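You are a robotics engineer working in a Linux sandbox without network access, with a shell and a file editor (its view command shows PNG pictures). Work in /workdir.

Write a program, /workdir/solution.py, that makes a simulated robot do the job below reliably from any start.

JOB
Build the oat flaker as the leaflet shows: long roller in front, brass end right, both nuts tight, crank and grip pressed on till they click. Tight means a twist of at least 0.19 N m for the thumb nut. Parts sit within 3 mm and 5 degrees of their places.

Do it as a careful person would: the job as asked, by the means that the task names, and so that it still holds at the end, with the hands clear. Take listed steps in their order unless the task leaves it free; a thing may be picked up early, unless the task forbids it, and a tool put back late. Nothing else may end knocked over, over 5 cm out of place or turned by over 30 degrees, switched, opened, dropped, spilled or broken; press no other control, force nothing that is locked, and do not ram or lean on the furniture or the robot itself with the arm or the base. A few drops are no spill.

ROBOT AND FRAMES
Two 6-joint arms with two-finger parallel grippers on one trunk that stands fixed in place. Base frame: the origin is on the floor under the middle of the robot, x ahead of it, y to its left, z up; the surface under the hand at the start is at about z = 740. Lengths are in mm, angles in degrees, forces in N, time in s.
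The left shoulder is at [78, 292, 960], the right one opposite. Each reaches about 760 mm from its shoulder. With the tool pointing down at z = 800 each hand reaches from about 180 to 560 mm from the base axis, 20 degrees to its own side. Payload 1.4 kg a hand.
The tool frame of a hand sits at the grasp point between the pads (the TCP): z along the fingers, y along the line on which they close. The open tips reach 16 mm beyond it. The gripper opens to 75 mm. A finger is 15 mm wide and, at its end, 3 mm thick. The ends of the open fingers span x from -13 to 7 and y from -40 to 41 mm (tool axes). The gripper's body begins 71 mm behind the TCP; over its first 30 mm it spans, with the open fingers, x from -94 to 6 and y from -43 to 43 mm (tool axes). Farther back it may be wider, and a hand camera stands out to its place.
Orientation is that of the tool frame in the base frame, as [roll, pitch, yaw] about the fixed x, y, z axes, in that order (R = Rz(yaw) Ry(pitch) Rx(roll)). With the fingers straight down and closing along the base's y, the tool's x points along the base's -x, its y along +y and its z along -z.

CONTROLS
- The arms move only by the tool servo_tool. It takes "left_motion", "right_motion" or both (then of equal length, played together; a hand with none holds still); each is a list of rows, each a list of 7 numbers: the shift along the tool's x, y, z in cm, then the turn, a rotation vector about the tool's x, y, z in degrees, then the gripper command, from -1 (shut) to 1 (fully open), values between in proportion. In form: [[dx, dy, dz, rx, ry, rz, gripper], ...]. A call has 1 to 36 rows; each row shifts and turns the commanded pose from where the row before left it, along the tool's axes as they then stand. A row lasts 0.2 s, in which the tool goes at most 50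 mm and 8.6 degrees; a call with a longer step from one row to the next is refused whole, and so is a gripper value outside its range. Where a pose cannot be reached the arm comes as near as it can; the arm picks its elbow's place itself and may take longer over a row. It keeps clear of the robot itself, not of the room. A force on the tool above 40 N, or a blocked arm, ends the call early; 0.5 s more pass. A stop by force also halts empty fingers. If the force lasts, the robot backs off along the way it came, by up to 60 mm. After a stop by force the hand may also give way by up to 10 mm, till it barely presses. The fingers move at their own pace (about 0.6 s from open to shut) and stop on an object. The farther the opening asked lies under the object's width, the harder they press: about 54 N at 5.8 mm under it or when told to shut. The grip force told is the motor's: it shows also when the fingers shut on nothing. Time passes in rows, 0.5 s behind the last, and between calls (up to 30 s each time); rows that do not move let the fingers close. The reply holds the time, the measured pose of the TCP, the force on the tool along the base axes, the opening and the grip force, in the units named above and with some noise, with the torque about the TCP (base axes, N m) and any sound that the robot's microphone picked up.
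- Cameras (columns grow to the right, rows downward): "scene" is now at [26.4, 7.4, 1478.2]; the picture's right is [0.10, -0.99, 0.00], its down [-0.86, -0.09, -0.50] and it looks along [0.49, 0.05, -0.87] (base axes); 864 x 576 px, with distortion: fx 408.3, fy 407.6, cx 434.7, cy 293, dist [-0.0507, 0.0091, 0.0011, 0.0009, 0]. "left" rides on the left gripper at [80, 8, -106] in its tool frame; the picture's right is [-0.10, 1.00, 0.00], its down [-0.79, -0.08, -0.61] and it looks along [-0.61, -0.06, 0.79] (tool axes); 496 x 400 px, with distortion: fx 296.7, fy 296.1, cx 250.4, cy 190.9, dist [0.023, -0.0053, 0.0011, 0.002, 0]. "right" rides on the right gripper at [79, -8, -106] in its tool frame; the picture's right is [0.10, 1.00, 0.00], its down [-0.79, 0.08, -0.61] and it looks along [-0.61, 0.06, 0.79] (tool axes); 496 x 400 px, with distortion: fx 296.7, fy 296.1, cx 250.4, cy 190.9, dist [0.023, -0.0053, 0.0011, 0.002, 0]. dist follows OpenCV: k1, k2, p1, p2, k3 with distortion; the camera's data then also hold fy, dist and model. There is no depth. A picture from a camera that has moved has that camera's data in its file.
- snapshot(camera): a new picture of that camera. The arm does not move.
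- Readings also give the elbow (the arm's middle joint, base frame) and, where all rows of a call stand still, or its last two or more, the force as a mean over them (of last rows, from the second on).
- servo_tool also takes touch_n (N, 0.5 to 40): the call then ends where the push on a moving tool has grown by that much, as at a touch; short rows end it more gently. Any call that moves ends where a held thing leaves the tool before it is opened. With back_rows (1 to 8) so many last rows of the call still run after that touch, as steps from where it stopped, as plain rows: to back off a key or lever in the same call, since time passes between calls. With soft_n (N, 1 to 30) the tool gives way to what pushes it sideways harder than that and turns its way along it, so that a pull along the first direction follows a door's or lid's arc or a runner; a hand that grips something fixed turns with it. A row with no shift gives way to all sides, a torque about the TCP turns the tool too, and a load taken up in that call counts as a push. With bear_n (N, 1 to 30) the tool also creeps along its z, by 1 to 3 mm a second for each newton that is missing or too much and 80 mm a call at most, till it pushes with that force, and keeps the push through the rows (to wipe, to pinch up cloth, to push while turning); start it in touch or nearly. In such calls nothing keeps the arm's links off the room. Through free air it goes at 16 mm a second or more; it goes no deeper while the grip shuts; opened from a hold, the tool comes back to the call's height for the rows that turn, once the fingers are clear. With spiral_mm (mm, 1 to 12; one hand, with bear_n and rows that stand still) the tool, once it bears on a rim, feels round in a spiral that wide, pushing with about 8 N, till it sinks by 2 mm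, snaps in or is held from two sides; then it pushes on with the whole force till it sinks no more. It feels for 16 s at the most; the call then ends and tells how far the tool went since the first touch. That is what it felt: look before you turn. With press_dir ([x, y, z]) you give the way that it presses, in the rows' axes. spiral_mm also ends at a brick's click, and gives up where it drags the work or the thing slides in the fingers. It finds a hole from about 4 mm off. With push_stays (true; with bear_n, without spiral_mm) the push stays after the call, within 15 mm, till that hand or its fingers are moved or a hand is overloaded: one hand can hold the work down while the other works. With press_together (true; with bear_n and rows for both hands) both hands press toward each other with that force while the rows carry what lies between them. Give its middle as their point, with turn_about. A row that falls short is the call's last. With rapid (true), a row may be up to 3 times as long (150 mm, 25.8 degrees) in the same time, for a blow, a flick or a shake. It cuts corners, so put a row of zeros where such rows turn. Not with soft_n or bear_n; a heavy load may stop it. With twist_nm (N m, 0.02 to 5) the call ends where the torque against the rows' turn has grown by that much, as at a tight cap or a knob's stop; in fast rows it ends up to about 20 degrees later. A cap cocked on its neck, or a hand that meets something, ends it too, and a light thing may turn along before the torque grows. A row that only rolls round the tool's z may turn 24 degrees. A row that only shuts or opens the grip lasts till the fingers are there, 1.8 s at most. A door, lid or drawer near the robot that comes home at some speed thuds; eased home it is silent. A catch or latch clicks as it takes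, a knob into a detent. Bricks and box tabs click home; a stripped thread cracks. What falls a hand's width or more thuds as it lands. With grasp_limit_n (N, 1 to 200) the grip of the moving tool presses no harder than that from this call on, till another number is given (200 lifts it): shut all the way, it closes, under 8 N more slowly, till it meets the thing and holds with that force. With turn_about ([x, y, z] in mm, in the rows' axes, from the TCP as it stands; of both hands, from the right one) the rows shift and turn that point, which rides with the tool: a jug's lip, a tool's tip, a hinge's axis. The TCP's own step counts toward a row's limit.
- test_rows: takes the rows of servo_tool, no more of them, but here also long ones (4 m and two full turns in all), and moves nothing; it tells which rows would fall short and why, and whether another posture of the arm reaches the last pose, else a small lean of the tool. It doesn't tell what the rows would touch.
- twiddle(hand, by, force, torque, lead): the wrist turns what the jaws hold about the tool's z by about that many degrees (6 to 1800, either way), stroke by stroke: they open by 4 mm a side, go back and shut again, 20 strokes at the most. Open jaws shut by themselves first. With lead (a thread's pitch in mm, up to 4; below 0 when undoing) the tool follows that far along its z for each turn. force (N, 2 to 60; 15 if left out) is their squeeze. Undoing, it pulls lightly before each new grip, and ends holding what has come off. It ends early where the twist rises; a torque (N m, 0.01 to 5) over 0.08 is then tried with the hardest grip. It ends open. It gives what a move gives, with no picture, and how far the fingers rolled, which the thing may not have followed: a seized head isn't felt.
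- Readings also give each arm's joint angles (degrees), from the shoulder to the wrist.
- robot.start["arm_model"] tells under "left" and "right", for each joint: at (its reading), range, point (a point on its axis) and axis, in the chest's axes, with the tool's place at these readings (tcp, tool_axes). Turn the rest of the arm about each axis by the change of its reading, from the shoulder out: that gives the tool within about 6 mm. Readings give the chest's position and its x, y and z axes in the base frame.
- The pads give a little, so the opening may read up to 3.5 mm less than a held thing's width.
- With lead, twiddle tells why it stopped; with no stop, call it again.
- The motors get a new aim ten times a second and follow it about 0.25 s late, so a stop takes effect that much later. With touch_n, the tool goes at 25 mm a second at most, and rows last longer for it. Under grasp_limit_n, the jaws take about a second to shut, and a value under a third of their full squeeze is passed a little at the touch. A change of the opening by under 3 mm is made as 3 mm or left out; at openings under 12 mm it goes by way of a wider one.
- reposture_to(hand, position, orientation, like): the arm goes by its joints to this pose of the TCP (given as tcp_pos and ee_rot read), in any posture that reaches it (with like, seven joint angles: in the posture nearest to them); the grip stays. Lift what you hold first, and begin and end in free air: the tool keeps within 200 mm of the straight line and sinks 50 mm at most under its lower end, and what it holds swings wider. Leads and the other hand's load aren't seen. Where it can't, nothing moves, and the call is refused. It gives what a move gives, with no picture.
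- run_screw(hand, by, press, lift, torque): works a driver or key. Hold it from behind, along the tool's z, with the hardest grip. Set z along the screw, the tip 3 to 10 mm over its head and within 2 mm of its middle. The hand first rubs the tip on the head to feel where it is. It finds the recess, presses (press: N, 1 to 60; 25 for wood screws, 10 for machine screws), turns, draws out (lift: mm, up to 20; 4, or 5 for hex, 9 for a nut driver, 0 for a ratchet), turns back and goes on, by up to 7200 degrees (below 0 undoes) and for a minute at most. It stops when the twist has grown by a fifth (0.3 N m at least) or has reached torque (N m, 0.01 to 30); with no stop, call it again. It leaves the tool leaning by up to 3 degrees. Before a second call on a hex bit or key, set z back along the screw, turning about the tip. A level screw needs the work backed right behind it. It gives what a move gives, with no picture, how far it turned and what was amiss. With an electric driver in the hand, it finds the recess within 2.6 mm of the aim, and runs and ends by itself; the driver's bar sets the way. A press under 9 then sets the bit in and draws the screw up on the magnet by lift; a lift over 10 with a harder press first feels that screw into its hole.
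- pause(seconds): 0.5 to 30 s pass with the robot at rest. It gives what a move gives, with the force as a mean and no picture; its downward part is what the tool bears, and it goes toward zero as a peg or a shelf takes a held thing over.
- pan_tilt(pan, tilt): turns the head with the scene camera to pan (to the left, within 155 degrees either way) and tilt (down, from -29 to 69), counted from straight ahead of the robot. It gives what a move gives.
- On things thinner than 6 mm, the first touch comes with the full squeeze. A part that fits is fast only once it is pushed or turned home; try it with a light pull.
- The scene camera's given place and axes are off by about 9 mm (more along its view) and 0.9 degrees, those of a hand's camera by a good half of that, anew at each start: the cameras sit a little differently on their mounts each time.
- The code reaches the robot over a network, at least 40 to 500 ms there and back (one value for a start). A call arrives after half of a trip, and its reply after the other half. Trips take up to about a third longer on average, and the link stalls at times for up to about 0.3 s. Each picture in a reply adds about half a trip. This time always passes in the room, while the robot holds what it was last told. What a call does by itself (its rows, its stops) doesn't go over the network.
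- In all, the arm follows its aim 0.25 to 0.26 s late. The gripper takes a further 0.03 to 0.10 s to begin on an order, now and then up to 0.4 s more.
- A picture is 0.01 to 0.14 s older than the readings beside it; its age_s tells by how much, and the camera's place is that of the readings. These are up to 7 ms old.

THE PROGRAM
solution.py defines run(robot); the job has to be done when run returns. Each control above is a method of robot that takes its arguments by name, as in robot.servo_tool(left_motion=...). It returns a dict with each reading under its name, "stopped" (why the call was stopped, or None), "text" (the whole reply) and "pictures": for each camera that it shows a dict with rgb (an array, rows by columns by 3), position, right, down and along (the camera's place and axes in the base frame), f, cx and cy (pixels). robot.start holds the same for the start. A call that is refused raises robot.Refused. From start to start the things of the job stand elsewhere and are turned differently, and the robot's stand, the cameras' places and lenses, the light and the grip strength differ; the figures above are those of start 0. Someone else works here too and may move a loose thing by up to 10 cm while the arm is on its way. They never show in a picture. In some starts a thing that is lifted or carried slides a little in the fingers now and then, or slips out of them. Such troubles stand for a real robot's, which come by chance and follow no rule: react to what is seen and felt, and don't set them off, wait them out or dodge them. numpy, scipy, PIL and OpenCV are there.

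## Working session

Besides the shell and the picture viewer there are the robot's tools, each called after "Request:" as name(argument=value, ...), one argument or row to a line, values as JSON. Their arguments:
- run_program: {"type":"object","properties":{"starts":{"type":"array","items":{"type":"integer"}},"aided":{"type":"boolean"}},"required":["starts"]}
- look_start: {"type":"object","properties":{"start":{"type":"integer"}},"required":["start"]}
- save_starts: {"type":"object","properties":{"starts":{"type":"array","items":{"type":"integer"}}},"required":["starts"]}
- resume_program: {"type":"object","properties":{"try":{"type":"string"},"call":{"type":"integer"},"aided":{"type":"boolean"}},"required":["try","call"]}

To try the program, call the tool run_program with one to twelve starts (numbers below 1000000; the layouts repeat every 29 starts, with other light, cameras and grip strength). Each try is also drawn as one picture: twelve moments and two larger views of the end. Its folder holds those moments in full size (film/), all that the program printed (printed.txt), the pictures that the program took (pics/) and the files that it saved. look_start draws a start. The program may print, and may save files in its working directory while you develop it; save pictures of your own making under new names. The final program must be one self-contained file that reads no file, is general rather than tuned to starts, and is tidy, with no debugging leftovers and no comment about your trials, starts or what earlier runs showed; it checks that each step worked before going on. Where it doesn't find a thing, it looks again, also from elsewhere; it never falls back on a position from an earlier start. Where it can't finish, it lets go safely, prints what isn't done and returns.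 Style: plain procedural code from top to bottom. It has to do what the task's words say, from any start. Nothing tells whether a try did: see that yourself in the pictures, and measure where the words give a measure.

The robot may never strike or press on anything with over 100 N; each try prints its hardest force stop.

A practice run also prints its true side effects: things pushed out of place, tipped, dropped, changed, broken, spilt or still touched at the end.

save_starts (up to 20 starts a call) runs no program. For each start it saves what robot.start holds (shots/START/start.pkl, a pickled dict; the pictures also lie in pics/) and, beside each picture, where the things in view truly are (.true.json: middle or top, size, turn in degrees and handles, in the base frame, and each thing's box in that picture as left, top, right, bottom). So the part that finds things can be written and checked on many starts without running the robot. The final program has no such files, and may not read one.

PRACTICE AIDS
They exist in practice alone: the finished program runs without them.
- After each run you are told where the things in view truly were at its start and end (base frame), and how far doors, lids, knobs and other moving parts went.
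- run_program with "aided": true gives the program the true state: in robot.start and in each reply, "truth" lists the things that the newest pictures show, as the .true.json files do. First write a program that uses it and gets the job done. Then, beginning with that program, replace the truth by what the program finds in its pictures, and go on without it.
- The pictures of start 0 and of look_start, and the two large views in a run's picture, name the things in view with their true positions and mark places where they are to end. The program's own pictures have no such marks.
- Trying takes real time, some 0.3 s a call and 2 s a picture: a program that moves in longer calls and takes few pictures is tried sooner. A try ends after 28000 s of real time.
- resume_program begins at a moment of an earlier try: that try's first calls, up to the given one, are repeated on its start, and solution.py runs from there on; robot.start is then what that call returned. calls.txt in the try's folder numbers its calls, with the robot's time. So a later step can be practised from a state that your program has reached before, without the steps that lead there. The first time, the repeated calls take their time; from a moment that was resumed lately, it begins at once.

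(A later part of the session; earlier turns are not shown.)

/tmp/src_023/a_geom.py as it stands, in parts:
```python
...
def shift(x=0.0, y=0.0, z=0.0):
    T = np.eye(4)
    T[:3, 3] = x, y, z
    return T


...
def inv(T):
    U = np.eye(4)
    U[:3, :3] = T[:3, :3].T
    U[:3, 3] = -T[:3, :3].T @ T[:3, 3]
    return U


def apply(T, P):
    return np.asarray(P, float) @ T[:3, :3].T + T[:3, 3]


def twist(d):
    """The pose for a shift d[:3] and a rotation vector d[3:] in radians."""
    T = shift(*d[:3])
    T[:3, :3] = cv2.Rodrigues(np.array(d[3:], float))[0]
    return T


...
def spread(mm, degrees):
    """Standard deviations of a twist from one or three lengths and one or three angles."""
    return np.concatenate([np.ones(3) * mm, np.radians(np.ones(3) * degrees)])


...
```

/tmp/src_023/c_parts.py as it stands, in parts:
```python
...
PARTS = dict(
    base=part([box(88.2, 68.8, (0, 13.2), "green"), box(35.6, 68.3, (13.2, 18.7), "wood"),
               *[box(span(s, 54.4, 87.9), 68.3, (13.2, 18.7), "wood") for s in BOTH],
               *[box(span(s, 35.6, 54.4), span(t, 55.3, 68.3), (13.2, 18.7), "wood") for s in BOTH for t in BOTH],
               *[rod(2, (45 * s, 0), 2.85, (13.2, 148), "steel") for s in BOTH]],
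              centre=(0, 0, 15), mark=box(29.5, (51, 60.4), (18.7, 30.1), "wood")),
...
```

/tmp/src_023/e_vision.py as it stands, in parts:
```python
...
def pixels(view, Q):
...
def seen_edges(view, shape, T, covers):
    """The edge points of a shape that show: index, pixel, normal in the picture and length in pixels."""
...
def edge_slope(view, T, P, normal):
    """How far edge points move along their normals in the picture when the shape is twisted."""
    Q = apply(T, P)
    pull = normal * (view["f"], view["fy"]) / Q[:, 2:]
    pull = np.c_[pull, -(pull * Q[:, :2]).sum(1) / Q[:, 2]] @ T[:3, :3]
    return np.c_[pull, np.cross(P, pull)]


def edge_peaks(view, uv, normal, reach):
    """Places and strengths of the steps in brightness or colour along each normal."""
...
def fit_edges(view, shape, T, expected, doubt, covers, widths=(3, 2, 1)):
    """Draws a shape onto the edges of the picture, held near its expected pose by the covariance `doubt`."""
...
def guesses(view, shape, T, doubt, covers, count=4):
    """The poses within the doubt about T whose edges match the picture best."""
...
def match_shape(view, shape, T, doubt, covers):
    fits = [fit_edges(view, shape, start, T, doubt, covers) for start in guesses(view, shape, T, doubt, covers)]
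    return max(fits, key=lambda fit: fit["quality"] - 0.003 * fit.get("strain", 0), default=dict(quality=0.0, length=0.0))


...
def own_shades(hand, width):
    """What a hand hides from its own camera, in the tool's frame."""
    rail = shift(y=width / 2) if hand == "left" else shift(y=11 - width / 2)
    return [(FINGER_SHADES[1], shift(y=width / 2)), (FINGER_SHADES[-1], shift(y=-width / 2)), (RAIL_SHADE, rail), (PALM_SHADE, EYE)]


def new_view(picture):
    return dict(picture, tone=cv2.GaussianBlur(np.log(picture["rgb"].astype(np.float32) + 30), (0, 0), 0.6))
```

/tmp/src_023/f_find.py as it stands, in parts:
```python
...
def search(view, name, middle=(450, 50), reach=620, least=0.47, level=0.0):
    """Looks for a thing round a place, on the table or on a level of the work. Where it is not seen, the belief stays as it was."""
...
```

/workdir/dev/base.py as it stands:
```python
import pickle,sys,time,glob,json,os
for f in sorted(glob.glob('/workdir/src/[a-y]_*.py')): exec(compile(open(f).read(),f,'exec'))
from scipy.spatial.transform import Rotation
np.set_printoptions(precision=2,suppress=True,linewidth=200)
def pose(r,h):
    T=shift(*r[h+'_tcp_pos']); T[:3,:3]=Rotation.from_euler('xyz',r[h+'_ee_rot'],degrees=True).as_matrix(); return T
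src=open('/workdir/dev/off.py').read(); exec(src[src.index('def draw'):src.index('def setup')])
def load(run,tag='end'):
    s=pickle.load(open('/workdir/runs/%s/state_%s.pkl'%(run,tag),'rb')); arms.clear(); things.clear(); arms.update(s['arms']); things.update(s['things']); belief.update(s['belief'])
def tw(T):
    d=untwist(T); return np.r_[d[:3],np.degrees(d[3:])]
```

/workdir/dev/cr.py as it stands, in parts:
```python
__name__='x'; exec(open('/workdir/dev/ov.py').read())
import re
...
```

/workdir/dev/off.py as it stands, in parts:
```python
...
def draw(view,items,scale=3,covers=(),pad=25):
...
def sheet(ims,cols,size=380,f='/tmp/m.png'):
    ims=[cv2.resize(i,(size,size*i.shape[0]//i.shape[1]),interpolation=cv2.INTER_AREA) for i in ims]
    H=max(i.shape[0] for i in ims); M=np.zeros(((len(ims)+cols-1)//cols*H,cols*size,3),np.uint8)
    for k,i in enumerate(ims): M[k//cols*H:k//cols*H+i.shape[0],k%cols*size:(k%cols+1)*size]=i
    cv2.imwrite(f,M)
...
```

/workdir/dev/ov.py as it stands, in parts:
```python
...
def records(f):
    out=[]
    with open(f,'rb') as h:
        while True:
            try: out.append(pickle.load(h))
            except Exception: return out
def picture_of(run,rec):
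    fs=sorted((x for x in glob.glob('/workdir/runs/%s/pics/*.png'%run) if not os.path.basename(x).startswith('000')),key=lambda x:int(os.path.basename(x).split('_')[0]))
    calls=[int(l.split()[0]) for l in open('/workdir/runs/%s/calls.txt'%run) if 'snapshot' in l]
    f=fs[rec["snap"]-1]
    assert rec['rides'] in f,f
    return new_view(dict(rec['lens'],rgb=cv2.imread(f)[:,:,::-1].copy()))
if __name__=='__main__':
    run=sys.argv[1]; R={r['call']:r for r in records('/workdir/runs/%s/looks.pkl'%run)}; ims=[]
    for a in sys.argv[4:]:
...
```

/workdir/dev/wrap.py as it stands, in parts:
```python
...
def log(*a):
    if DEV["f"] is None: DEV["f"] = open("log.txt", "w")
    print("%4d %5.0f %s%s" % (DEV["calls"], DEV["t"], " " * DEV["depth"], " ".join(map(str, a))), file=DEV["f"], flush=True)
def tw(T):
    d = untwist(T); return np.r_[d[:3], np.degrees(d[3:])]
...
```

View /tmp/m.png

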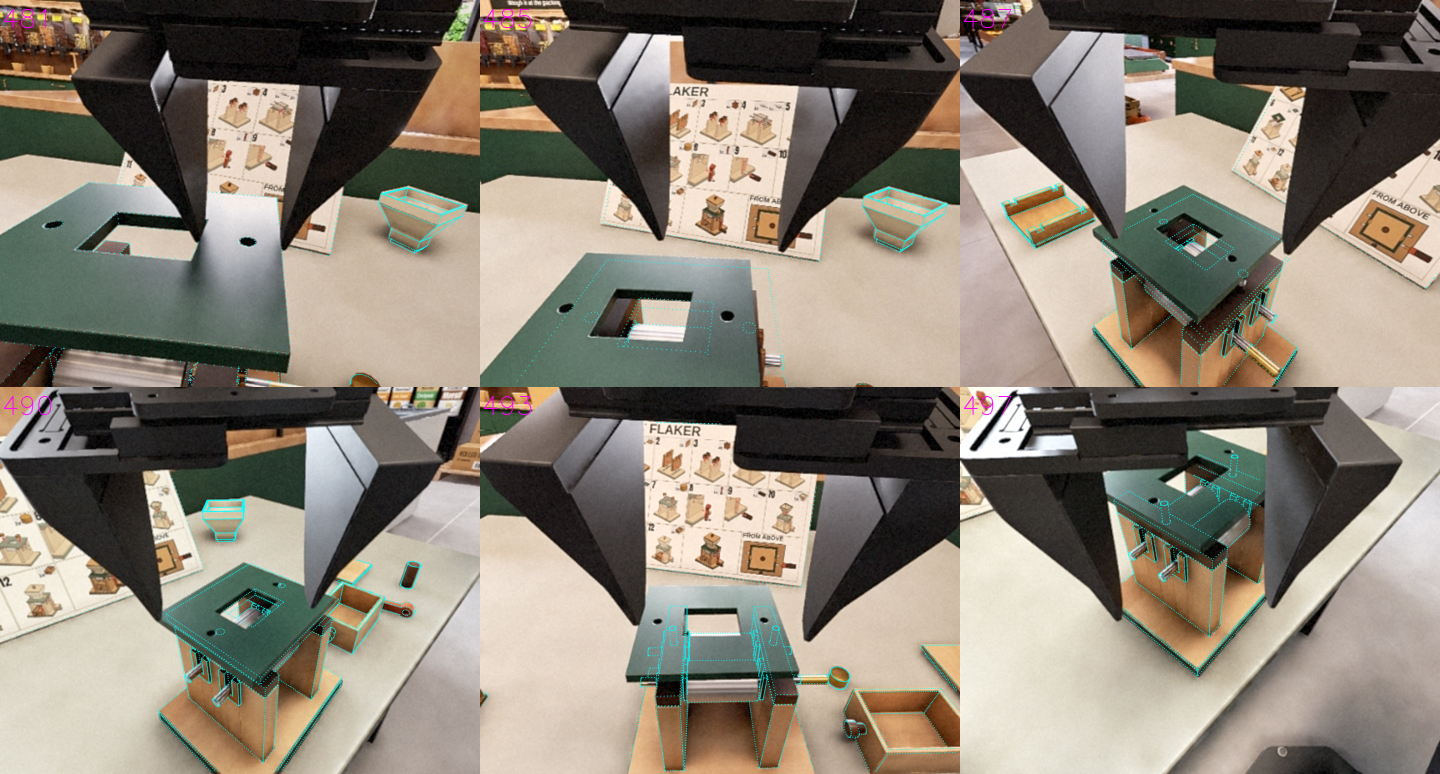

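```bash
cd /workdir && export OMP_NUM_THREADS=1 OPENBLAS_NUM_THREADS=1 && cat > /tmp/dk.py <<'EOF'
src=open('/workdir/dev/ov.py').read(); exec(src[:src.index("if __name__")])
run='023_start65'
R={r['call']:r for r in records('/workdir/runs/%s/looks.pkl'%run)}
ims=[]
for call in (485,487,490,493,497,526):
    r=R[call]; v=picture_of(run,r); h=r['rides']
    B=r['things']['base'][1]; shape=PARTS['deck']
    cov=[(s,inv(r['mount'])@U) for s,U in own_shades(h,r['width'][h])]+[(PARTS[k],T) for n,(k,T,p) in r['things'].items() if n!='deck']
    best=None
    for z,sd in ((142,spread(4,4)),(142,spread(8,6)),(142,spread(12,8))):
        t0=time.time(); T=B@shift(z=z); doubt=np.diag(sd**2)
        f=match_shape(v,shape,T,doubt,cov)
        fs=[fit_edges(v,shape,s,T,doubt,cov,(8,5,3,2,1)) for s in guesses(v,shape,T,doubt,cov,12)]
        g=max(fs,key=lambda f:f['quality']-0.003*f.get('strain',0))
        print(call,z,sd[0],'q%.2f s%.0f'%(f['quality'],f['strain']),tw(inv(B)@f['pose']),'| wide q%.2f'%g['quality'],tw(inv(B)@g['pose']),'%.1fs'%(time.time()-t0))
    ims.append(draw(v,[(shape,g['pose'])],3,cov,pad=None))
sheet(ims,3,480)
EOF
python3 /tmp/dk.py
```

```text
485 142 4.0 q0.83 s14 [-12.61  -1.26 149.7   -0.32  -0.05   1.01] | wide q0.83 [-12.61  -1.27 149.69  -0.3   -0.03   0.99] 0.5s
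485 142 8.0 q0.83 s3 [-12.61  -1.26 149.71  -0.32  -0.05   1.01] | wide q0.83 [-12.61  -1.28 149.7   -0.31  -0.03   0.99] 0.5s
485 142 12.0 q0.83 s2 [-12.61  -1.27 149.71  -0.33  -0.05   1.02] | wide q0.83 [-12.61  -1.28 149.72  -0.33  -0.06   1.  ] 0.4s
487 142 4.0 q0.72 s12 [-11.93  -0.12 148.91   0.04   0.81   1.32] | wide q0.89 [-12.05  -0.31 149.14  -0.13   0.2    0.78] 0.8s
487 142 8.0 q0.89 s3 [-12.07  -0.3  149.11  -0.12   0.21   0.79] | wide q0.89 [-12.07  -0.3  149.12  -0.12   0.21   0.79] 1.3s
487 142 12.0 q0.89 s1 [-12.08  -0.3  149.12  -0.12   0.21   0.79] | wide q0.89 [-12.07  -0.3  149.12  -0.12   0.21   0.79] 1.1s
490 142 4.0 q0.84 s10 [-10.4   -0.47 148.71  -0.18  -0.29   0.58] | wide q0.85 [-10.38  -0.44 148.67  -0.17  -0.3    0.56] 1.0s
490 142 8.0 q0.84 s2 [-10.54  -0.57 148.84  -0.21  -0.25   0.57] | wide q0.85 [-10.5   -0.54 148.82  -0.21  -0.24   0.58] 1.0s
490 142 12.0 q0.84 s1 [-10.54  -0.58 148.87  -0.23  -0.23   0.58] | wide q0.85 [-10.54  -0.57 148.85  -0.22  -0.24   0.57] 1.0s
493 142 4.0 q0.82 s12 [-11.7   -0.86 149.31   0.1   -0.33   0.71] | wide q0.82 [-11.69  -0.86 149.3    0.09  -0.34   0.7 ] 1.2s
493 142 8.0 q0.55 s4 [-11.5   -2.37 150.74   1.34   2.17   1.18] | wide q0.82 [-11.7   -0.88 149.35   0.11  -0.32   0.72] 0.7s
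493 142 12.0 q0.57 s3 [-11.97   0.93 153.66   6.75   4.41   4.13] | wide q0.59 [-12.46  -0.35 154.5    5.97   3.78   3.62] 0.7s
497 142 4.0 q0.59 s9 [ -9.51   1.08 147.58   2.48  -0.49   3.1 ] | wide q0.81 [-10.85  -0.33 148.72   0.05  -0.01   1.01] 0.7s
497 142 8.0 q0.57 s2 [ -6.99   4.53 145.46  -2.29  -1.33  -1.2 ] | wide q0.82 [-11.36  -0.75 149.16  -0.03   0.15   1.02] 0.9s
497 142 12.0 q0.82 s1 [-11.46  -0.84 149.24  -0.05   0.18   1.01] | wide q0.82 [-11.42  -0.8  149.21  -0.04   0.17   1.02] 0.8s
526 142 4.0 q0.88 s13 [-12.37  -0.56 149.36  -0.01   0.23   0.59] | wide q0.87 [-12.35  -0.56 149.36  -0.01   0.22   0.59] 0.7s
526 142 8.0 q0.69 s3 [-12.19  -0.27 147.68   0.32  -1.45   0.22] | wide q0.88 [-12.45  -0.57 149.3   -0.04   0.23   0.64] 0.6s
526 142 12.0 q0.88 s1 [-12.49  -0.56 149.29  -0.05   0.25   0.65] | wide q0.88 [-12.5   -0.53 149.28  -0.01   0.25   0.59] 0.7s
```

```bash
cd /workdir && export OMP_NUM_THREADS=1 OPENBLAS_NUM_THREADS=1 && awk '$1+0>=896 && $1+0<=925' runs/023_start69/log.txt | cut -c1-210 | head -50; python3 dev/ov.py 023_start69 3 480 901:raw 904:raw 906:raw 901 904 906
```

```text
 896  2280  track base True m0.57/q0.57/L705/s1 m0.57/q0.57/L705/s1 moved [ 0.2  0.  -0.  -0.  -0.   0.1]
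 896  2280  confirm deck:0.76 crank:0.48 bearing4:0.61 keeper1:0.47 bearing1:0.71 cheek2:0.83 nut1:0.63
 896  2280  find_among grip crank ([ 10.   0. -63.],[ 13.   0. -63.],[ 16.   0. -63.],[ 22.   0. -63.]) 1..0 -> True  
 896  2280 ==== DONE 15 349s
 896  2280 recover 
 897  2284  set_opening left 0 ->   
 897  2284 refresh 
 898  2288  travel right [ 220. -520. 1010.] None ->   
 899  2288  hunt 
 899  2288 ==== STEP 16 hopper
 899  2288 fetch hopper [406.  50. 872.] [ 0.  0. 28.]
 899  2288  common_grasp {..} {..} -> ([right g351 open19 cost0.4 way[-23.  -0.  39.]],[right g351 open19 cost0.6 way[-22.   2.  39.]])  
 899  2288  take hopper [right g351 open19 cost0.4 way[-23.  -0.  39.]] [ 0.  0. 25.]
 899  2288   reach_for hopper [right g351 open19 cost0.4 way[-23.  -0.  39.]] [46. -5. 85.]
 900  2293    travel right [ 598. -323.  865.] 19.0 ->   
 900  2293    is_in_place right hopper
 901  2293     track hopper True m0.44/q0.45/L2183/s3 m0.45/q0.45/L2180/s0 moved [-1.2  0.5  0.   0.1 -0.   0.1]
 901  2293    is_in_place  -> True  
 903  2300    is_in_place right hopper
 904  2300     track hopper False m0.41/q0.43/L2265/s4 m0.43/q0.43/L2265/s2 moved [0. 0. 0. 0. 0. 0.]
 904  2300     search hopper [ 625. -276.  784.] 130 ->   
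 904  2300     look_at right [ 625. -276.  784.] 300
 905  2304      travel right [ 487. -292.  877.] 75 ->   
 906  2304     look_at  ->   
 906  2304     search hopper [ 625. -276.  784.] 150 ->   
 906  2304    is_in_place  -> False  
 906  2304 MISHAP the hopper was not where it had been seen
 906  2304 recover 
 907  2306  set_opening left 0 ->   
 907  2306 refresh 
 908  2310  travel right [ 220. -520. 1010.] None ->   
 909  2310  search hopper [ 625. -276.  784.] 135 ->   
 909  2310  search hopper ->   (8s)
 909  2310  hunt 
 909  2310   look_at right [ 625. -276.  740.] 300 0
 910  2324    travel right [ 487. -292.  833.] 75 ->   
 911  2324   look_at  ->   
 911  2324   search hopper [ 625. -276.  740.] 200 0.5 ->   (4s)
 911  2324   search hopper [406.  50. 815.] 95 0.6 137.9 ->   
 912  2332   travel right [ 220. -520. 1010.] None ->   
 912  2332   look_at left [406.  50. 740.] 300 0
 913  2336    travel left [306. 139. 911.] 75 ->   
 914  2336   look_at  ->   
 914  2336   confirm base:0.63 deck:0.74 cheek1:0.87 bearing2:0.71 bearing3:0.71 nut1:0.47 long:0.62 keeper2:0.81 short:0.55 cheek2:0.81 nut2:0.70
 914  2336   search hopper [406.  50. 740.] 200 0.5 ->   
 914  2336   search hopper [406.  50. 815.] 95 0.6 137.9 ->   
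 915  2342   travel left [ 220.  520. 1010.] None ->   
 915  2342   look_at right [ 330. -380.  740.] 300 0
 916  2344    travel right [ 264. -371.  894.] 75 ->   
 917  2344   look_at  ->   
```

View /tmp/m.png

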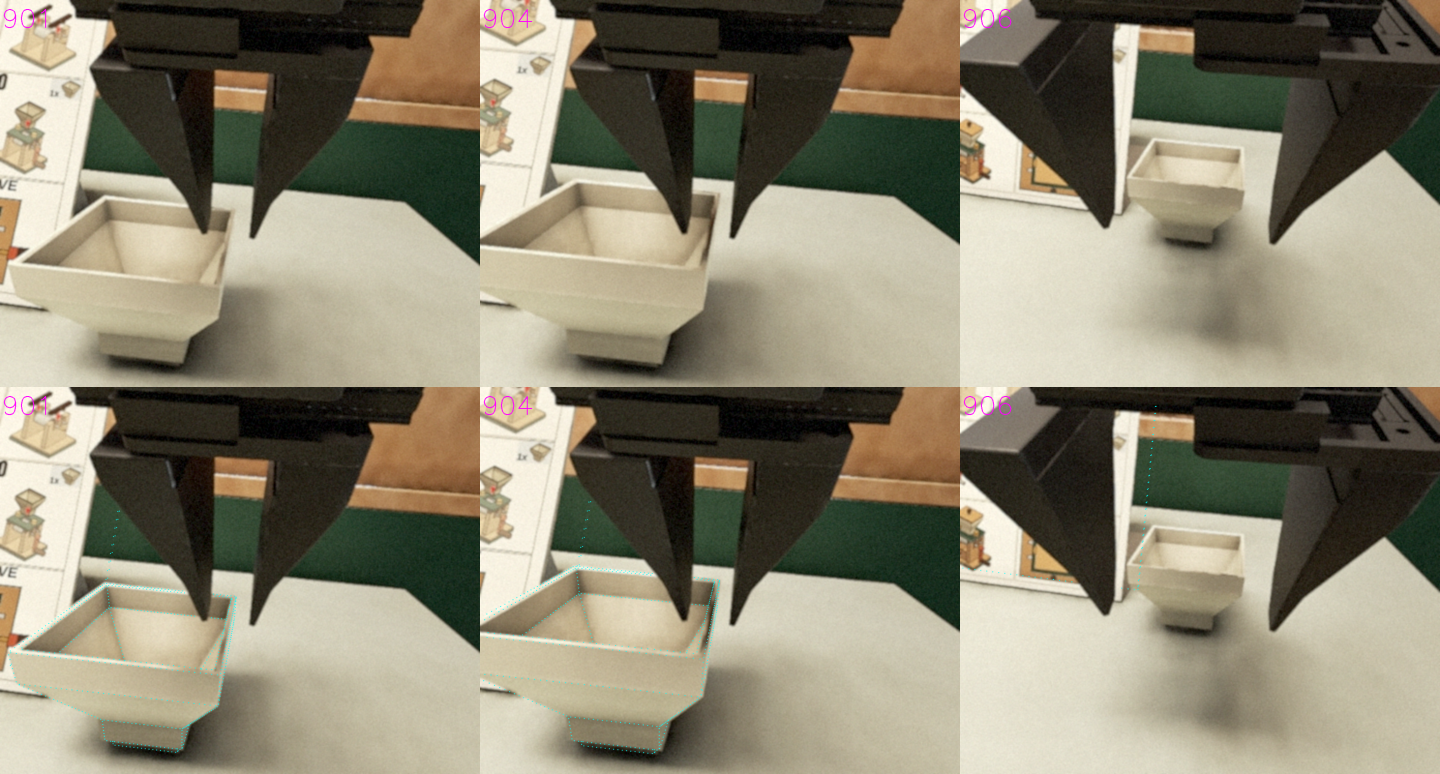

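```bash
cd /workdir && export OMP_NUM_THREADS=1 OPENBLAS_NUM_THREADS=1 && cat > /tmp/st.py <<'EOF'
import re,glob,collections,numpy as np
Q=collections.defaultdict(list)
for f in glob.glob('/workdir/runs/02[0-3]_*/log.txt'):
    for l in open(f):
        m=re.search(r'track ([a-z]+)[ 0-9]* (True|False) .*m([-0-9.]+)/q([0-9.]+)/L([0-9]+)/s[0-9]+ moved',l)
        if m and int(m[5])>150: Q[m[1]].append((float(m[4]),float(m[3]),m[2]=='True'))
for k,v in Q.items():
    v=np.array(v); print('%-8s n%4d q'%(k,len(v)),np.percentile(v[:,0],[1,5,25,50,75]).round(2),'m',np.percentile(v[:,1],[1,5,25,50,75]).round(2),'false %.3f'%(1-v[:,2].mean()))
EOF
python3 /tmp/st.py; sed -n 60,120p src/a_geom.py
```

```text
nut      n1772 q [0.53 0.58 0.65 0.71 0.77] m [0.26 0.33 0.5  0.64 0.74] false 0.014
base     n2989 q [0.4  0.5  0.64 0.7  0.74] m [0.34 0.48 0.62 0.69 0.74] false 0.023
cheek    n1672 q [0.49 0.65 0.75 0.78 0.82] m [0.27 0.53 0.73 0.78 0.82] false 0.010
bearing  n1934 q [0.46 0.53 0.6  0.66 0.71] m [0.29 0.47 0.57 0.64 0.69] false 0.014
deck     n1929 q [0.42 0.66 0.73 0.78 0.82] m [0.21 0.37 0.68 0.75 0.8 ] false 0.018
grip     n1008 q [0.57 0.62 0.7  0.74 0.8 ] m [0.41 0.49 0.61 0.66 0.72] false 0.001
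crank    n1017 q [0.48 0.56 0.68 0.72 0.77] m [0.47 0.56 0.67 0.71 0.76] false 0.006
short    n 256 q [0.5  0.53 0.59 0.64 0.68] m [0.21 0.28 0.45 0.5  0.57] false 0.043
long     n 635 q [0.39 0.55 0.63 0.68 0.72] m [0.12 0.35 0.48 0.63 0.7 ] false 0.036
keeper   n1055 q [0.21 0.29 0.72 0.79 0.85] m [0.02 0.04 0.37 0.68 0.83] false 0.124
box      n 780 q [0.59 0.64 0.68 0.73 0.77] m [0.23 0.62 0.67 0.72 0.76] false 0.009
hopper   n 501 q [0.19 0.23 0.49 0.56 0.62] m [0.08 0.11 0.35 0.49 0.58] false 0.218
lid      n 440 q [0.2  0.41 0.51 0.57 0.61] m [0.1  0.35 0.49 0.55 0.6 ] false 0.061
    """Carries a small twist from the frame T to the frame that T is given in."""
    x, y, z = T[:3, 3]
    A = np.zeros((6, 6))
    A[:3, :3] = A[3:, 3:] = T[:3, :3]
    A[:3, 3:] = np.array([[0, -z, y], [z, 0, -x], [-y, x, 0]]) @ T[:3, :3]
    return A


def gap(A, B):
    """Distance and angle between two poses."""
    cosine = (np.trace(A[:3, :3].T @ B[:3, :3]) - 1) / 2
    return np.linalg.norm(A[:3, 3] - B[:3, 3]), np.degrees(np.arccos(np.clip(cosine, -1, 1)))


def blend(A, B, share):
    return A @ twist(share * untwist(inv(A) @ B))


def frame(origin, y, z):
    y, z = np.array(y, float) / np.linalg.norm(y), np.array(z, float) / np.linalg.norm(z)
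    T = shift(*origin)
    T[:3, :3] = np.array([np.cross(y, z), y, z]).T
    return T


def heading(v):
    return np.degrees(np.arctan2(v[1], v[0]))


def wrap(angle):
    return (angle + 180) % 360 - 180


def spread(mm, degrees):
    """Standard deviations of a twist from one or three lengths and one or three angles."""
    return np.concatenate([np.ones(3) * mm, np.radians(np.ones(3) * degrees)])


# ------------------------------------------------------------------ shapes

def solid(points, colour=None, smooth=False):
    points = np.array(points, float)
    hull = ConvexHull(points)
    planes, label = np.unique(np.round(hull.equations, 4) + 0.0, axis=0, return_inverse=True)
    normals = planes[label.ravel(), :3]
    edges = []
    for i, triangle in enumerate(hull.simplices):
        for k, j in enumerate(hull.neighbors[i]):
            bend = normals[i] @ normals[j]
            if i < j and bend < 0.9999:
                edges.append((*np.delete(triangle, k), normals[i], normals[j], smooth and bend > 0.8))
    return dict(points=points, planes=planes, edges=edges, faces=(points[hull.simplices], normals), colour=colour)


def box(x, y, z, colour=None):
    """A block; each extent is a pair of limits or a half width."""
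    limits = [(-a, a) if np.isscalar(a) else a for a in (x, y, z)]
    return solid(list(itertools.product(*limits)), colour)


def ring(axis, centre, radius, at, n=20):
```

```bash
cd /workdir && export OMP_NUM_THREADS=1 OPENBLAS_NUM_THREADS=1 && cat > /tmp/pe.py <<'EOF'
src=open('/workdir/dev/ov.py').read(); exec(src[:src.index("if __name__")])
# gather pictures with hopper / lid
data={'hopper':[],'lid':[]}
for d in sorted(glob.glob('/workdir/runs/02[123]_start*')):
    run=os.path.basename(d)
    if not os.path.exists(d+'/looks.pkl'): continue
    R=records(d+'/looks.pkl')
    for kind in data:
        c=[r for r in R if kind in r['things'] and r['rides']!='scene' and np.linalg.norm(apply(r['things'][kind][1],PARTS[kind]['mid']))<260 and abs(pixels(r['lens'],apply(r['things'][kind][1],PARTS[kind]['mid']))-(250,200)).max()<190 and r['things'][kind][1][2,3]>50]
        c=c[-14:][::2] if 'start69' not in run else [r for r in c if r['call']<905][-3:]
        for r in c:
            try: v=picture_of(run,r)
            except Exception as e: continue
            data[kind].append((run,r,{k:v[k] for k in ('f','fy','cx','cy','dist','rgb')}))
pickle.dump(data,open('/tmp/hl.pkl','wb')); print({k:len(v) for k,v in data.items()})
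EOF
python3 /tmp/pe.py; cat > /tmp/pe2.py <<'EOF'
src=open('/workdir/dev/ov.py').read(); exec(src[:src.index("if __name__")])
data=pickle.load(open('/tmp/hl.pkl','rb'))
import collections
for kind in data:
    shape=PARTS[kind]; E=shape['edge']; acc=collections.defaultdict(list); qs=[]
    for run,r,p in data[kind]:
        v=new_view(p); h=r['rides']
        cov=[(s,inv(r['mount'])@U) for s,U in own_shades(h,r['width'][h])]+[(PARTS[k],T) for n,(k,T,_) in r['things'].items() if n!=kind and T[2,3]>0]
        T=r['things'][kind][1]; f=fit_edges(v,shape,T,T,np.diag(spread(1,1)**2),cov)
        if f['quality']<0.3: continue
        qs.append(f['quality']); T=f['pose']
        index,uv,normal,length=seen_edges(v,shape,T,cov)
        place,strength=edge_peaks(v,uv,normal,3)
        m=(strength*np.exp(-0.5*(place/0.65)**2)).max(1); j=(strength*np.exp(-0.5*(place/2)**2)).argmax(1); pl=place[np.arange(len(j)),j]; st=strength[np.arange(len(j)),j]
        Q=apply(T,E[index,:3]); R=T[:3,:3]; outl=(E[index,6:9]@R.T*Q).sum(1)*(E[index,9:12]@R.T*Q).sum(1)<0
        for i,a,l,o,s,pp in zip(index,m,length,outl,st,pl):
            e=E[i]; horiz=abs(e[5])<0.01
            r_=abs(e[1]) if abs(e[3])>0.99 else abs(e[0]) if abs(e[4])>0.99 else np.hypot(*e[:2])
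            key=('H',round(e[2],1),'x' if abs(e[3])>0.99 else 'y' if abs(e[4])>0.99 else 'r',round(r_,0)) if horiz else ('V',int(np.searchsorted([6.5,24.1,70.1] if kind=='hopper' else [7.5,13.2,23.9],e[2])),round(e[5]**2,2),round(float(e[6:9]@e[9:12]),1))
            acc[key].append((a,min(l/6,1),o,s,abs(pp)))
    print(kind,len(qs),np.percentile(qs,[5,25,50,75]))
    tot=sum(np.array(v)[:,1].sum() for v in acc.values())
    for k in sorted(acc,key=str):
        a=np.array(acc[k],float); w=a[:,1]; o=a[:,2]>0
        if w.sum()/tot>0.004: print('  ',tuple(x if isinstance(x,str) else float(x) for x in k),'share %.3f'%(w.sum()/tot),'match %.2f'%(a[:,0]@w/w.sum()),'outl %.2f (%.2f) crease %.2f'%(a[o,0].mean() if o.any() else 0,o.mean(),a[~o,0].mean() if (~o).any() else 0),'str %.2f off %.2f'%(a[:,3].mean(),np.median(a[:,4])))
EOF
python3 /tmp/pe2.py
```

```text
{'hopper': 200, 'lid': 187}
hopper 190 [0.45 0.51 0.58 0.65]
   ('H', 0.0, 'x', 16.0) share 0.013 match 0.70 outl 0.70 (1.00) crease 0.00 str 0.88 off 0.26
   ('H', 0.0, 'y', 21.0) share 0.005 match 0.33 outl 0.35 (0.98) crease 0.13 str 0.85 off 1.14
   ('H', 24.1, 'x', 18.0) share 0.024 match 0.30 outl 0.00 (0.00) crease 0.31 str 0.65 off 0.87
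   ('H', 24.1, 'y', 25.0) share 0.017 match 0.21 outl 0.00 (0.00) crease 0.23 str 0.54 off 1.19
   ('H', 6.5, 'x', 18.0) share 0.020 match 0.64 outl 0.62 (1.00) crease 0.00 str 0.90 off 0.37
   ('H', 6.5, 'y', 25.0) share 0.014 match 0.47 outl 0.48 (1.00) crease 0.18 str 0.90 off 0.71
   ('H', 70.1, 'x', 40.0) share 0.033 match 0.78 outl 0.69 (0.01) crease 0.77 str 0.91 off 0.26
   ('H', 70.1, 'x', 43.0) share 0.083 match 0.70 outl 0.75 (0.45) crease 0.62 str 0.83 off 0.25
   ('H', 70.1, 'y', 45.0) share 0.033 match 0.64 outl 0.72 (0.02) crease 0.65 str 0.85 off 0.35
   ('H', 70.1, 'y', 48.0) share 0.079 match 0.53 outl 0.63 (0.56) crease 0.44 str 0.67 off 0.28
   ('H', 88.0, 'x', 40.0) share 0.113 match 0.47 outl 0.54 (0.48) crease 0.40 str 0.95 off 0.81
   ('H', 88.0, 'x', 43.0) share 0.128 match 0.67 outl 0.64 (0.52) crease 0.69 str 0.88 off 0.38
   ('H', 88.0, 'y', 45.0) share 0.101 match 0.48 outl 0.52 (0.50) crease 0.46 str 0.94 off 0.75
   ('H', 88.0, 'y', 48.0) share 0.118 match 0.62 outl 0.59 (0.49) crease 0.66 str 0.87 off 0.39
   ('V', 1.0, 1.0, -0.7) share 0.024 match 0.12 outl 0.12 (0.91) crease 0.18 str 0.49 off 1.34
   ('V', 2.0, 0.65, -0.6) share 0.096 match 0.71 outl 0.70 (0.96) crease 0.74 str 0.87 off 0.29
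   ('V', 2.0, 0.65, 0.6) share 0.026 match 0.39 outl 0.43 (0.76) crease 0.25 str 0.76 off 0.74
   ('V', 3.0, 1.0, -0.7) share 0.042 match 0.72 outl 0.71 (0.90) crease 0.69 str 0.84 off 0.25
   ('V', 3.0, 1.0, 0.7) share 0.012 match 0.44 outl 0.41 (0.85) crease 0.66 str 0.74 off 0.65
lid 184 [0.44 0.5  0.55 0.61]
   ('H', 0.0, 'x', 39.0) share 0.043 match 0.73 outl 0.73 (0.99) crease 0.26 str 0.95 off 0.30
   ('H', 0.0, 'y', 44.0) share 0.027 match 0.56 outl 0.55 (0.99) crease 0.30 str 0.91 off 0.56
   ('H', 13.2, 'r', 8.0) share 0.033 match 0.61 outl 0.62 (0.90) crease 0.49 str 0.94 off 0.48
   ('H', 13.2, 'x', 45.0) share 0.248 match 0.59 outl 0.66 (0.53) crease 0.52 str 0.79 off 0.29
   ('H', 13.2, 'y', 50.0) share 0.219 match 0.56 outl 0.63 (0.50) crease 0.51 str 0.77 off 0.29
   ('H', 23.9, 'r', 11.0) share 0.041 match 0.52 outl 0.52 (0.94) crease 0.68 str 0.89 off 0.55
   ('H', 34.0, 'r', 11.0) share 0.081 match 0.49 outl 0.66 (0.52) crease 0.30 str 0.85 off 0.62
   ('H', 7.5, 'x', 45.0) share 0.126 match 0.56 outl 0.56 (1.00) crease 0.58 str 0.86 off 0.47
   ('H', 7.5, 'y', 50.0) share 0.124 match 0.51 outl 0.52 (0.97) crease 0.79 str 0.86 off 0.53
   ('V', 1.0, 1.0, 0.0) share 0.022 match 0.37 outl 0.40 (0.73) crease 0.35 str 0.73 off 0.77
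   ('V', 2.0, 1.0, 1.0) share 0.018 match 0.50 outl 0.52 (1.00) crease 0.00 str 0.93 off 0.62
   ('V', 3.0, 1.0, 1.0) share 0.015 match 0.72 outl 0.74 (1.00) crease 0.00 str 0.97 off 0.36
```

```bash
cd /workdir && export OMP_NUM_THREADS=1 OPENBLAS_NUM_THREADS=1 && cat > /tmp/pe3.py <<'EOF'
src=open('/workdir/dev/ov.py').read(); exec(src[:src.index("if __name__")])
data=pickle.load(open('/tmp/hl.pkl','rb'))
import collections
for kind in data:
    shape=dict(PARTS[kind]); E=shape['edge'].copy(); shape['edge']=E
    def key(e):
        horiz=abs(e[5])<0.01
        r_=abs(e[1]) if abs(e[3])>0.99 else abs(e[0]) if abs(e[4])>0.99 else np.hypot(*e[:2])
        if not horiz: return None
        if kind=='lid' and np.hypot(*e[:2])<15: return (round(e[2],1),'r',round(np.hypot(*e[:2])))
        return (round(e[2],1),'x' if abs(e[3])>0.99 else 'y' if abs(e[4])>0.99 else 'r',round(r_,1))
    keys=[key(e) for e in E]; K=sorted({k for k in keys if k}); ki=np.array([K.index(k) if k else -1 for k in keys])
    outw=np.array([(0,np.sign(e[1]),0) if k and k[1]=='x' else (np.sign(e[0]),0,0) if k and k[1]=='y' else np.r_[e[:2]/np.hypot(*e[:2]),0] for e,k in zip(E,keys)],float)
    total=np.zeros(2*len(K)); V=[]
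    for run,r,p in data[kind]:
        h=r['rides']; V.append([new_view(p),[(s,inv(r['mount'])@U) for s,U in own_shades(h,r['width'][h])]+[(PARTS[k],T) for n,(k,T,_) in r['things'].items() if n!=kind and T[2,3]>0],r['things'][kind][1]])
    for it in range(4):
        A=np.eye(2*len(K))*20; b=-20*total; qs=[]; cnt=np.zeros(len(K))
        for item in V:
            v,cov,T=item
            index,uv,normal,length=seen_edges(v,PARTS[kind],T,cov)
            if length.sum()<200: continue
            P=E[index,:3]; uv=pixels(v,apply(T,P)); place,strength=edge_peaks(v,uv,normal,3)
            m=strength*np.exp(-0.5*(place/1.2)**2); j=m.argmax(1); rows=np.arange(len(j)); miss=place[rows,j]; share=np.minimum(length/6,1); w=m.max(1)*share
            q=(strength*np.exp(-0.5*(place/0.65)**2)).max(1)@share/share.sum()
            if q<0.3: continue
            qs.append(q)
            J=edge_slope(v,T,P,normal); G=np.zeros((len(j),2*len(K))); ok=ki[index]>=0
            G[rows[ok],2*ki[index][ok]]=(J[:,:3]*outw[index]).sum(1)[ok]; G[rows[ok],2*ki[index][ok]+1]=J[ok,2]
            H=J.T@(J*w[:,None])+np.diag(spread(0.7,0.7)**-2); S=np.linalg.solve(H,J.T*w)
            item[2]=T@twist(S@miss)
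            G2=G-J@(S@G); m2=miss-J@(S@miss)
            A+=G2.T@(G2*w[:,None]); b+=G2.T@(w*m2); np.add.at(cnt,ki[index][ok],w[ok])
        d=np.linalg.solve(A,b); total+=d
        ok=ki>=0; E[ok,:3]+=outw[ok]*d[2*ki[ok],None]; E[ok,2]+=d[2*ki[ok]+1]
        print(kind,it,np.percentile(qs,[5,25,50,75]))
    for n,k in enumerate(K):
        if cnt[n]>30: print('  ',[x if isinstance(x,str) else float(x) for x in k],int(cnt[n]),total[2*n:2*n+2])
EOF
python3 /tmp/pe3.py
```

```text
hopper 0 [0.36 0.5  0.55 0.61]
hopper 1 [0.46 0.55 0.62 0.68]
hopper 2 [0.49 0.56 0.63 0.7 ]
hopper 3 [0.5  0.58 0.64 0.71]
   [0.0, 'x', 16.0] 434 [0.18 0.37]
   [0.0, 'y', 21.2] 141 [0.68 0.18]
   [6.5, 'x', 18.5] 714 [0.94 1.18]
   [6.5, 'y', 24.7] 486 [0.89 1.41]
   [24.1, 'x', 15.5] 75 [-0.12 -0.12]
   [24.1, 'x', 18.5] 574 [0.12 0.93]
   [24.1, 'y', 21.7] 73 [0.05 0.09]
   [24.1, 'y', 24.7] 336 [0.43 1.45]
   [70.1, 'x', 40.0] 1277 [-0.12  0.15]
   [70.1, 'x', 43.0] 2630 [-0.01  0.05]
   [70.1, 'y', 45.0] 1110 [0.16 0.06]
   [70.1, 'y', 48.0] 1942 [-0.03  0.04]
   [88.0, 'x', 40.0] 3717 [ 0.27 -0.14]
   [88.0, 'x', 43.0] 4385 [-0.07  0.14]
   [88.0, 'y', 45.0] 3519 [ 0.   -0.49]
   [88.0, 'y', 48.0] 3874 [0.01 0.15]
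lid 0 [0.37 0.49 0.55 0.59]
lid 1 [0.43 0.51 0.56 0.6 ]
lid 2 [0.45 0.52 0.57 0.61]
lid 3 [0.46 0.53 0.59 0.63]
   [0.0, 'x', 39.3] 1106 [-0.04  0.33]
   [0.0, 'y', 44.3] 633 [-0.35  0.46]
   [7.5, 'x', 45.0] 2833 [-0.48 -0.42]
   [7.5, 'y', 50.0] 2615 [-0.17  0.28]
   [13.2, 'r', 8.0] 784 [0.09 0.03]
   [13.2, 'x', 45.0] 5090 [0.02 0.  ]
   [13.2, 'y', 50.0] 4502 [ 0.07 -0.18]
   [23.9, 'r', 11.0] 885 [-0.06 -0.37]
   [34.0, 'r', 11.0] 1607 [-0.24 -0.05]
```

```bash
cd /workdir && for f in runs/02[0-3]_*/log.txt; do grep -B14 "BORE" $f | grep -E "examine (nut|grip)|BORE" | sed 's/  */ /g' | awk -v f=$(basename $(dirname $f)) '/examine/{k=$4} /BORE/{printf "%s:%s ", k, $7}'; done | tr ' ' '\n' | sort | awk -F: '{a[$1]=a[$1]" "$2} END{for(k in a) print k,a[k]}'; for s in 61 62 66 68 72 73 74 77 82; do echo $s $(grep SWING runs/023_start$s/log.txt | sed 's/.*SWING//; s/on long.*//' | awk '{gsub(/[\[\]]/,""); printf "%s ", $4}'); done; python3 dev/cr.py crank "023" | tail -14; cat src/k_base.py | sed -n 1,142p | grep -n "placed\|def "
```

```text
  -0.009135246 -0.027272224 -0.03312826 -0.04000044 -0.044520855 -0.049491882 -0.05390787 -0.056877136 -0.060786247 -0.06634426 -0.089805126 0.009829998 0.018431664 0.028116226 0.0464921 0.049079895 0.24800634 0.3340094 0.34144092
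nut  0.13 0.21 0.61 0.78 0.90
grip  -0.0023622513 -0.011334419 -0.029689789 -0.084754944 -0.09545326 0.0043740273 0.10078907 0.10687113 0.16 0.18 0.24 0.43211317 0.44158792 0.5438776 0.80 0.90 0.91 0.94 0.97 1.01 1.09 1.09 1.09 1.13 1.22
61 -1.3 -1.7 -2.1 -2.2
62 -4.2 -4.6 -4. -5.1
66 1. 1.2 1.8 0.3
68 1.6 1.4 1. 0.6
72 -3.9 -4.2 4.4 -4.1 -4.4
73 0.3 0. -0.4 -0.3
74 -0.7 -0.4 -0.9 -0.2
77 -2.3 -2.3 -2.4 -2.6
82 -2.6 -1.7 -1.7 -0.6 -1.8
61 826 r ang  60 at [ 20.   0. -30.] y [-0. -1.  0.] z [-1.   0.  -0.2] 30 h  [-0.2 0.5 -0.3] r F  [-1. -2. 1.]  [] => MISHAP the crank is not to 
61 859 r ang  45 at [20. -0.  7.] y [-0.  1.  0.] z [-0.9 -0.  -0.5] 38 h  [1.4 1.1 0. ] rot F  [-0. -1. -2.]  [] =>  SWING [ 86.4 -18.5 100.5 -
62 818 r ang  90 at [  5.  13. -22.] y [-1. -0.  0.] z [ 0.  -1.  -0.3] 26 h  [ 2.7 0.3 -0.1] r F  [ 0. -0. -1.]  [] =>  SWING [ 86.2 -17.2 100. -4
65 2433 r ang  90 at [  5.  13. -20.] y [-1. -0. -0.] z [ 0.  -1.  -0.3] 26 h  [ 2.4 -0.8 2. ] r F  [-7. -6. -1.]  [] =>  SWING [ 85.6 -17.2 98.7 -3
66 787 r ang  90 at [  5.  12. -22.] y [-1.  0. -0.] z [-0.  -1.  -0.3] 26 h  [ 2.3 -0.3 -0. ]  F  [ 0. -2. -0.]  [] =>  SWING [ 86.8 -19.2 100.7 1
68 851 r ang  90 at [  5.  13. -19.] y [-1. -0. -0.] z [ 0.  -0.9 -0.5] 26 h  [ 0.9 -0. 0.8] ro F  [-2. -3. -1.]  [] =>  SWING [ 85.7 -18. 99.9 1.6
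69 806 r ang  90 at [  5.  11. -20.] y [-1.  0.  0.] z [-0.  -1.  -0.3] 26 h  [ 4.5 -0.3 2.2] r F  [ 2. 0. -0.]  [] =>  SWING [ 86.4 -17.9 99.1 -4
72 893 l ang  90 at [  5.  10. -19.] y [-1. -0. -0.] z [ 0.  -0.9 -0.5] 26 h  [-0.9 0.8 0.1] ro F  [ 0. 1. -1.]  [] =>  SWING [ 86.3 -18.6 100.2 -
73 860 r ang  90 at [  5.  13. -21.] y [-1. -0.  0.] z [ 0.  -1.  -0.3] 26 h  [ 3.2 -0.6 1.2] r F  [ 4. 3. -1.]  [] =>  SWING [ 85.5 -18. 99.3 0.3
74 794 r ang  90 at [  5.  11. -22.] y [-1. -0. -0.] z [ 0.  -1.  -0.3] 26 h  [ 1.9 -0.3 0.4] r F  [-2. -2. -1.]  [] =>  SWING [ 88.3 -18.7 100. -0
77 793 r ang  90 at [  5.  12. -23.] y [-1. -0. -0.] z [ 0.  -1.  -0.3] 26 h  [ 0.9 -0.7 1.1] r F  [-2. -3. -1.]  [] =>  SWING [ 85.9 -18.9 100.4 -
82 714 l ang  90 at [  5.  14. -37.] y [-1. -0.  0.] z [-0.  -0.9 -0.5] 26 h  [1.1 0.3 1.4] rot F  [ 0. -3. 1.]  ['716 thud'] => MISHAP the crank is not to 
82 769 r ang  60 at [ 18.  -0. -27.] y [-0.  1.  0.] z [-0.9 -0.  -0.5] 30 h  [3. 0.1 0.9] rot  F  [-0. -4. 0.]  [] =>  SWING [ 86.5 -18.4 99. -2.
85 1308 r ang   0 at [18.  0.  6.] y [-0. -1.  0.] z [-0.9  0.  -0.5] 38 h  [-0.5 -1. 0.4] ro F  [ 2. -1. -0.]  [] =>  SWING [ 86.7 -18.9 100.6 -
11:def base_path(site, bend):
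22:def choose_site():
24:    def cost(site, bend):
31:def on_rod(grip, base):
35:def rod_grips(hand, path):
54:def plan_slide(path):
60:    def merit(grips, count):
79:def haul(robot, grips, path):
97:def slide_base(robot, grips, path):
126:def place_base(robot):
132:            things["base"]["placed"] = True
```

```bash
cd /workdir && grep -c "track hopper False" runs/02[0-3]_*/log.txt | grep -v ":0"; grep -h "track hopper False\|track lid False" runs/02[23]_*/log.txt | grep -v "^ *[0-9]\{4\} *[0-9]\{5\}" | cut -c1-110 | head -30; grep -c "track keeper . False" runs/02[0-3]_*/log.txt | grep -v ":0" | tr '\n' ' '
```

```text
runs/020_start12/log.txt:2
runs/020_start20/log.txt:9
runs/020_start6/log.txt:1
runs/021_start14/log.txt:1
runs/021_start15/log.txt:1
runs/021_start18/log.txt:8
runs/021_start19/log.txt:2
runs/021_start24/log.txt:2
runs/021_start25/log.txt:1
runs/021_start26/log.txt:10
runs/021_start27/log.txt:1
runs/021_start28/log.txt:24
runs/022_start32/log.txt:1
runs/022_start33/log.txt:2
runs/022_start34/log.txt:1
runs/022_start36/log.txt:1
runs/022_start37/log.txt:2
runs/022_start42/log.txt:1
runs/022_start45/log.txt:3
runs/022_start46/log.txt:2
runs/022_start47/log.txt:3
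runs/022_start57/log.txt:2
runs/022_start60/log.txt:1
runs/023_start61/log.txt:1
runs/023_start62/log.txt:3
runs/023_start65/log.txt:3
runs/023_start66/log.txt:3
runs/023_start68/log.txt:5
runs/023_start69/log.txt:1
runs/023_start72/log.txt:1
runs/023_start73/log.txt:5
runs/023_start74/log.txt:2
runs/023_start77/log.txt:1
runs/023_start82/log.txt:2
runs/023_start85/log.txt:1
1660  3712  track lid False m0.42/q0.43/L1207/s6 m0.42/q0.42/L1218/s1 moved [-0. -0. -0. -0. -0. -0.]
1674  3738  track hopper False m0.07/q0.23/L1929/s8 m0.08/q0.24/L1931/s8 moved [-0.  0.  0. -0. -0.  0.]
1417  3789    track hopper False m0.13/q0.20/L2024/s5 m0.37/q0.55/L1935/s7 moved [0. 0. 0. 0. 0. 0.]
1455  3875  track hopper False m0.08/q0.26/L1798/s4 m0.10/q0.34/L1816/s9 moved [-0.  0. -0. -0. -0.  0.]
 958  2317  track hopper False m0.06/q0.23/L1536/s8 m0.07/q0.24/L1541/s7 moved [-0. -0.  0.  0.  0.  0.]
 987  2721  track hopper False m0.06/q0.25/L1954/s10 m0.08/q0.23/L2027/s3 moved [ 0.  0.  0. -0. -0. -0.]
1540  3572  track hopper False m0.12/q0.27/L1987/s3 m0.10/q0.28/L1991/s9 moved [ 0. -0. -0. -0.  0.  0.]
1542  3575  track hopper False m0.17/q0.37/L1369/s5 m0.18/q0.38/L1372/s2 moved [ 0.  0. -0.  0.  0.  0.]
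1018  2363  track hopper False m0.07/q0.30/L1963/s27 m0.12/q0.29/L1966/s7 moved [ 0.  0. -0. -0.  0. -0.]
 890  2089  track hopper False m0.24/q0.56/L1214/s9 m0.26/q0.56/L1214/s2 moved [ 0.  0.  0. -0. -0.  0.]
 893  2096    track hopper False m0.20/q0.58/L1124/s3 m0.21/q0.58/L1123/s2 moved [ 0. -0.  0. -0. -0.  0.]
 899  2106  track hopper False m0.06/q0.28/L1934/s6 m0.07/q0.29/L1959/s5 moved [ 0. -0. -0.  0.  0.  0.]
 969  2314  track hopper False m0.28/q0.46/L1273/s6 m0.28/q0.46/L1273/s4 moved [ 0.  0.  0. -0.  0. -0.]
 981  2339  track hopper False m0.06/q0.32/L2126/s13 m0.08/q0.33/L2125/s9 moved [-0.  0.  0. -0. -0. -0.]
 523  1208      track lid False m0.13/q0.22/L1265/s30 m0.33/q0.39/L1287/s18 moved [-0.  0.  0. -0.  0. -0.]
 964  2299   track hopper False m0.40/q0.48/L1478/s27 m0.46/q0.48/L1471/s6 moved [ 0. -0.  0.  0.  0.  0.]
1004  2384  track hopper False m0.11/q0.25/L1960/s6 m0.14/q0.29/L1946/s3 moved [ 0.  0. -0.  0. -0.  0.]
1006  2386  track hopper False m0.24/q0.43/L1339/s4 m0.24/q0.44/L1343/s3 moved [ 0.  0.  0. -0. -0.  0.]
 926  2261  track lid False m0.40/q0.40/L1097/s1 m0.42/q0.46/L1178/s14 moved [-0.  0. -0. -0. -0.  0.]
 932  2272    track lid False m0.41/q0.41/L1096/s1 m0.43/q0.47/L1163/s12 moved [ 0.  0.  0. -0. -0.  0.]
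 935  2277    track lid False m0.35/q0.37/L1106/s4 m0.44/q0.47/L1164/s11 moved [-0. -0.  0. -0. -0. -0.]
 936  2277    track lid False m0.41/q0.41/L266/s1 m0.46/q0.46/L282/s2 moved [0. 0. 0. 0. 0. 0.]
 944  2292  track hopper False m0.13/q0.29/L1918/s8 m0.14/q0.30/L1917/s5 moved [-0.  0.  0. -0. -0.  0.]
 946  2295  track hopper False m0.23/q0.39/L1237/s4 m0.24/q0.39/L1233/s1 moved [0. 0. 0. 0. 0. 0.]
 865  2348  track hopper False m0.19/q0.36/L1906/s13 m0.20/q0.37/L1908/s10 moved [-0.  0. -0. -0. -0.  0.]
1188  3071  track hopper False m0.12/q0.27/L1806/s4 m0.13/q0.30/L1803/s5 moved [-0.  0. -0.  0.  0. -0.]
 950  2208  track hopper False m0.26/q0.52/L1133/s5 m0.27/q0.52/L1126/s3 moved [0. 0. 0. 0. 0. 0.]
 953  2215    track hopper False m0.21/q0.54/L1127/s3 m0.22/q0.54/L1127/s1 moved [ 0. -0.  0.  0.  0. -0.]
 959  2225  track hopper False m0.16/q0.29/L1925/s3 m0.16/q0.29/L1923/s2 moved [ 0.  0.  0. -0. -0.  0.]
3112  6214     track hopper False m0.20/q0.25/L2245/s14 m0.31/q0.35/L2213/s13 moved [ 0.  0.  0. -0. -0.  0.]
runs/020_start0/log.txt:1 runs/020_start12/log.txt:2 runs/020_start20/log.txt:1 runs/020_start6/log.txt:1 runs/021_start14/log.txt:1 runs/021_start15/log.txt:1 runs/021_start18/log.txt:24 runs/021_start19/log.txt:3 runs/021_start24/log.txt:1 runs/021_start25/log.txt:1 runs/021_start26/log.txt:1 runs/021_start27/log.txt:1 runs/021_start28/log.txt:29 runs/022_start32/log.txt:1 runs/022_start33/log.txt:1 runs/022_start34/log.txt:1 runs/022_start36/log.txt:1 runs/022_start37/log.txt:1 runs/022_start42/log.txt:1 runs/022_start45/log.txt:1 runs/022_start46/log.txt:3 runs/022_start47/log.txt:4 runs/022_start57/log.txt:4 runs/022_start60/log.txt:1 runs/023_start61/log.txt:1 runs/023_start62/log.txt:1 runs/023_start65/log.txt:31 runs/023_start66/log.txt:1 runs/023_start68/log.txt:4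 runs/023_start69/log.txt:1 runs/023_start72/log.txt:1 runs/023_start73/log.txt:1 runs/023_start74/log.txt:1 runs/023_start77/log.txt:1 runs/023_start82/log.txt:1 runs/023_start85/log.txt:2 
```

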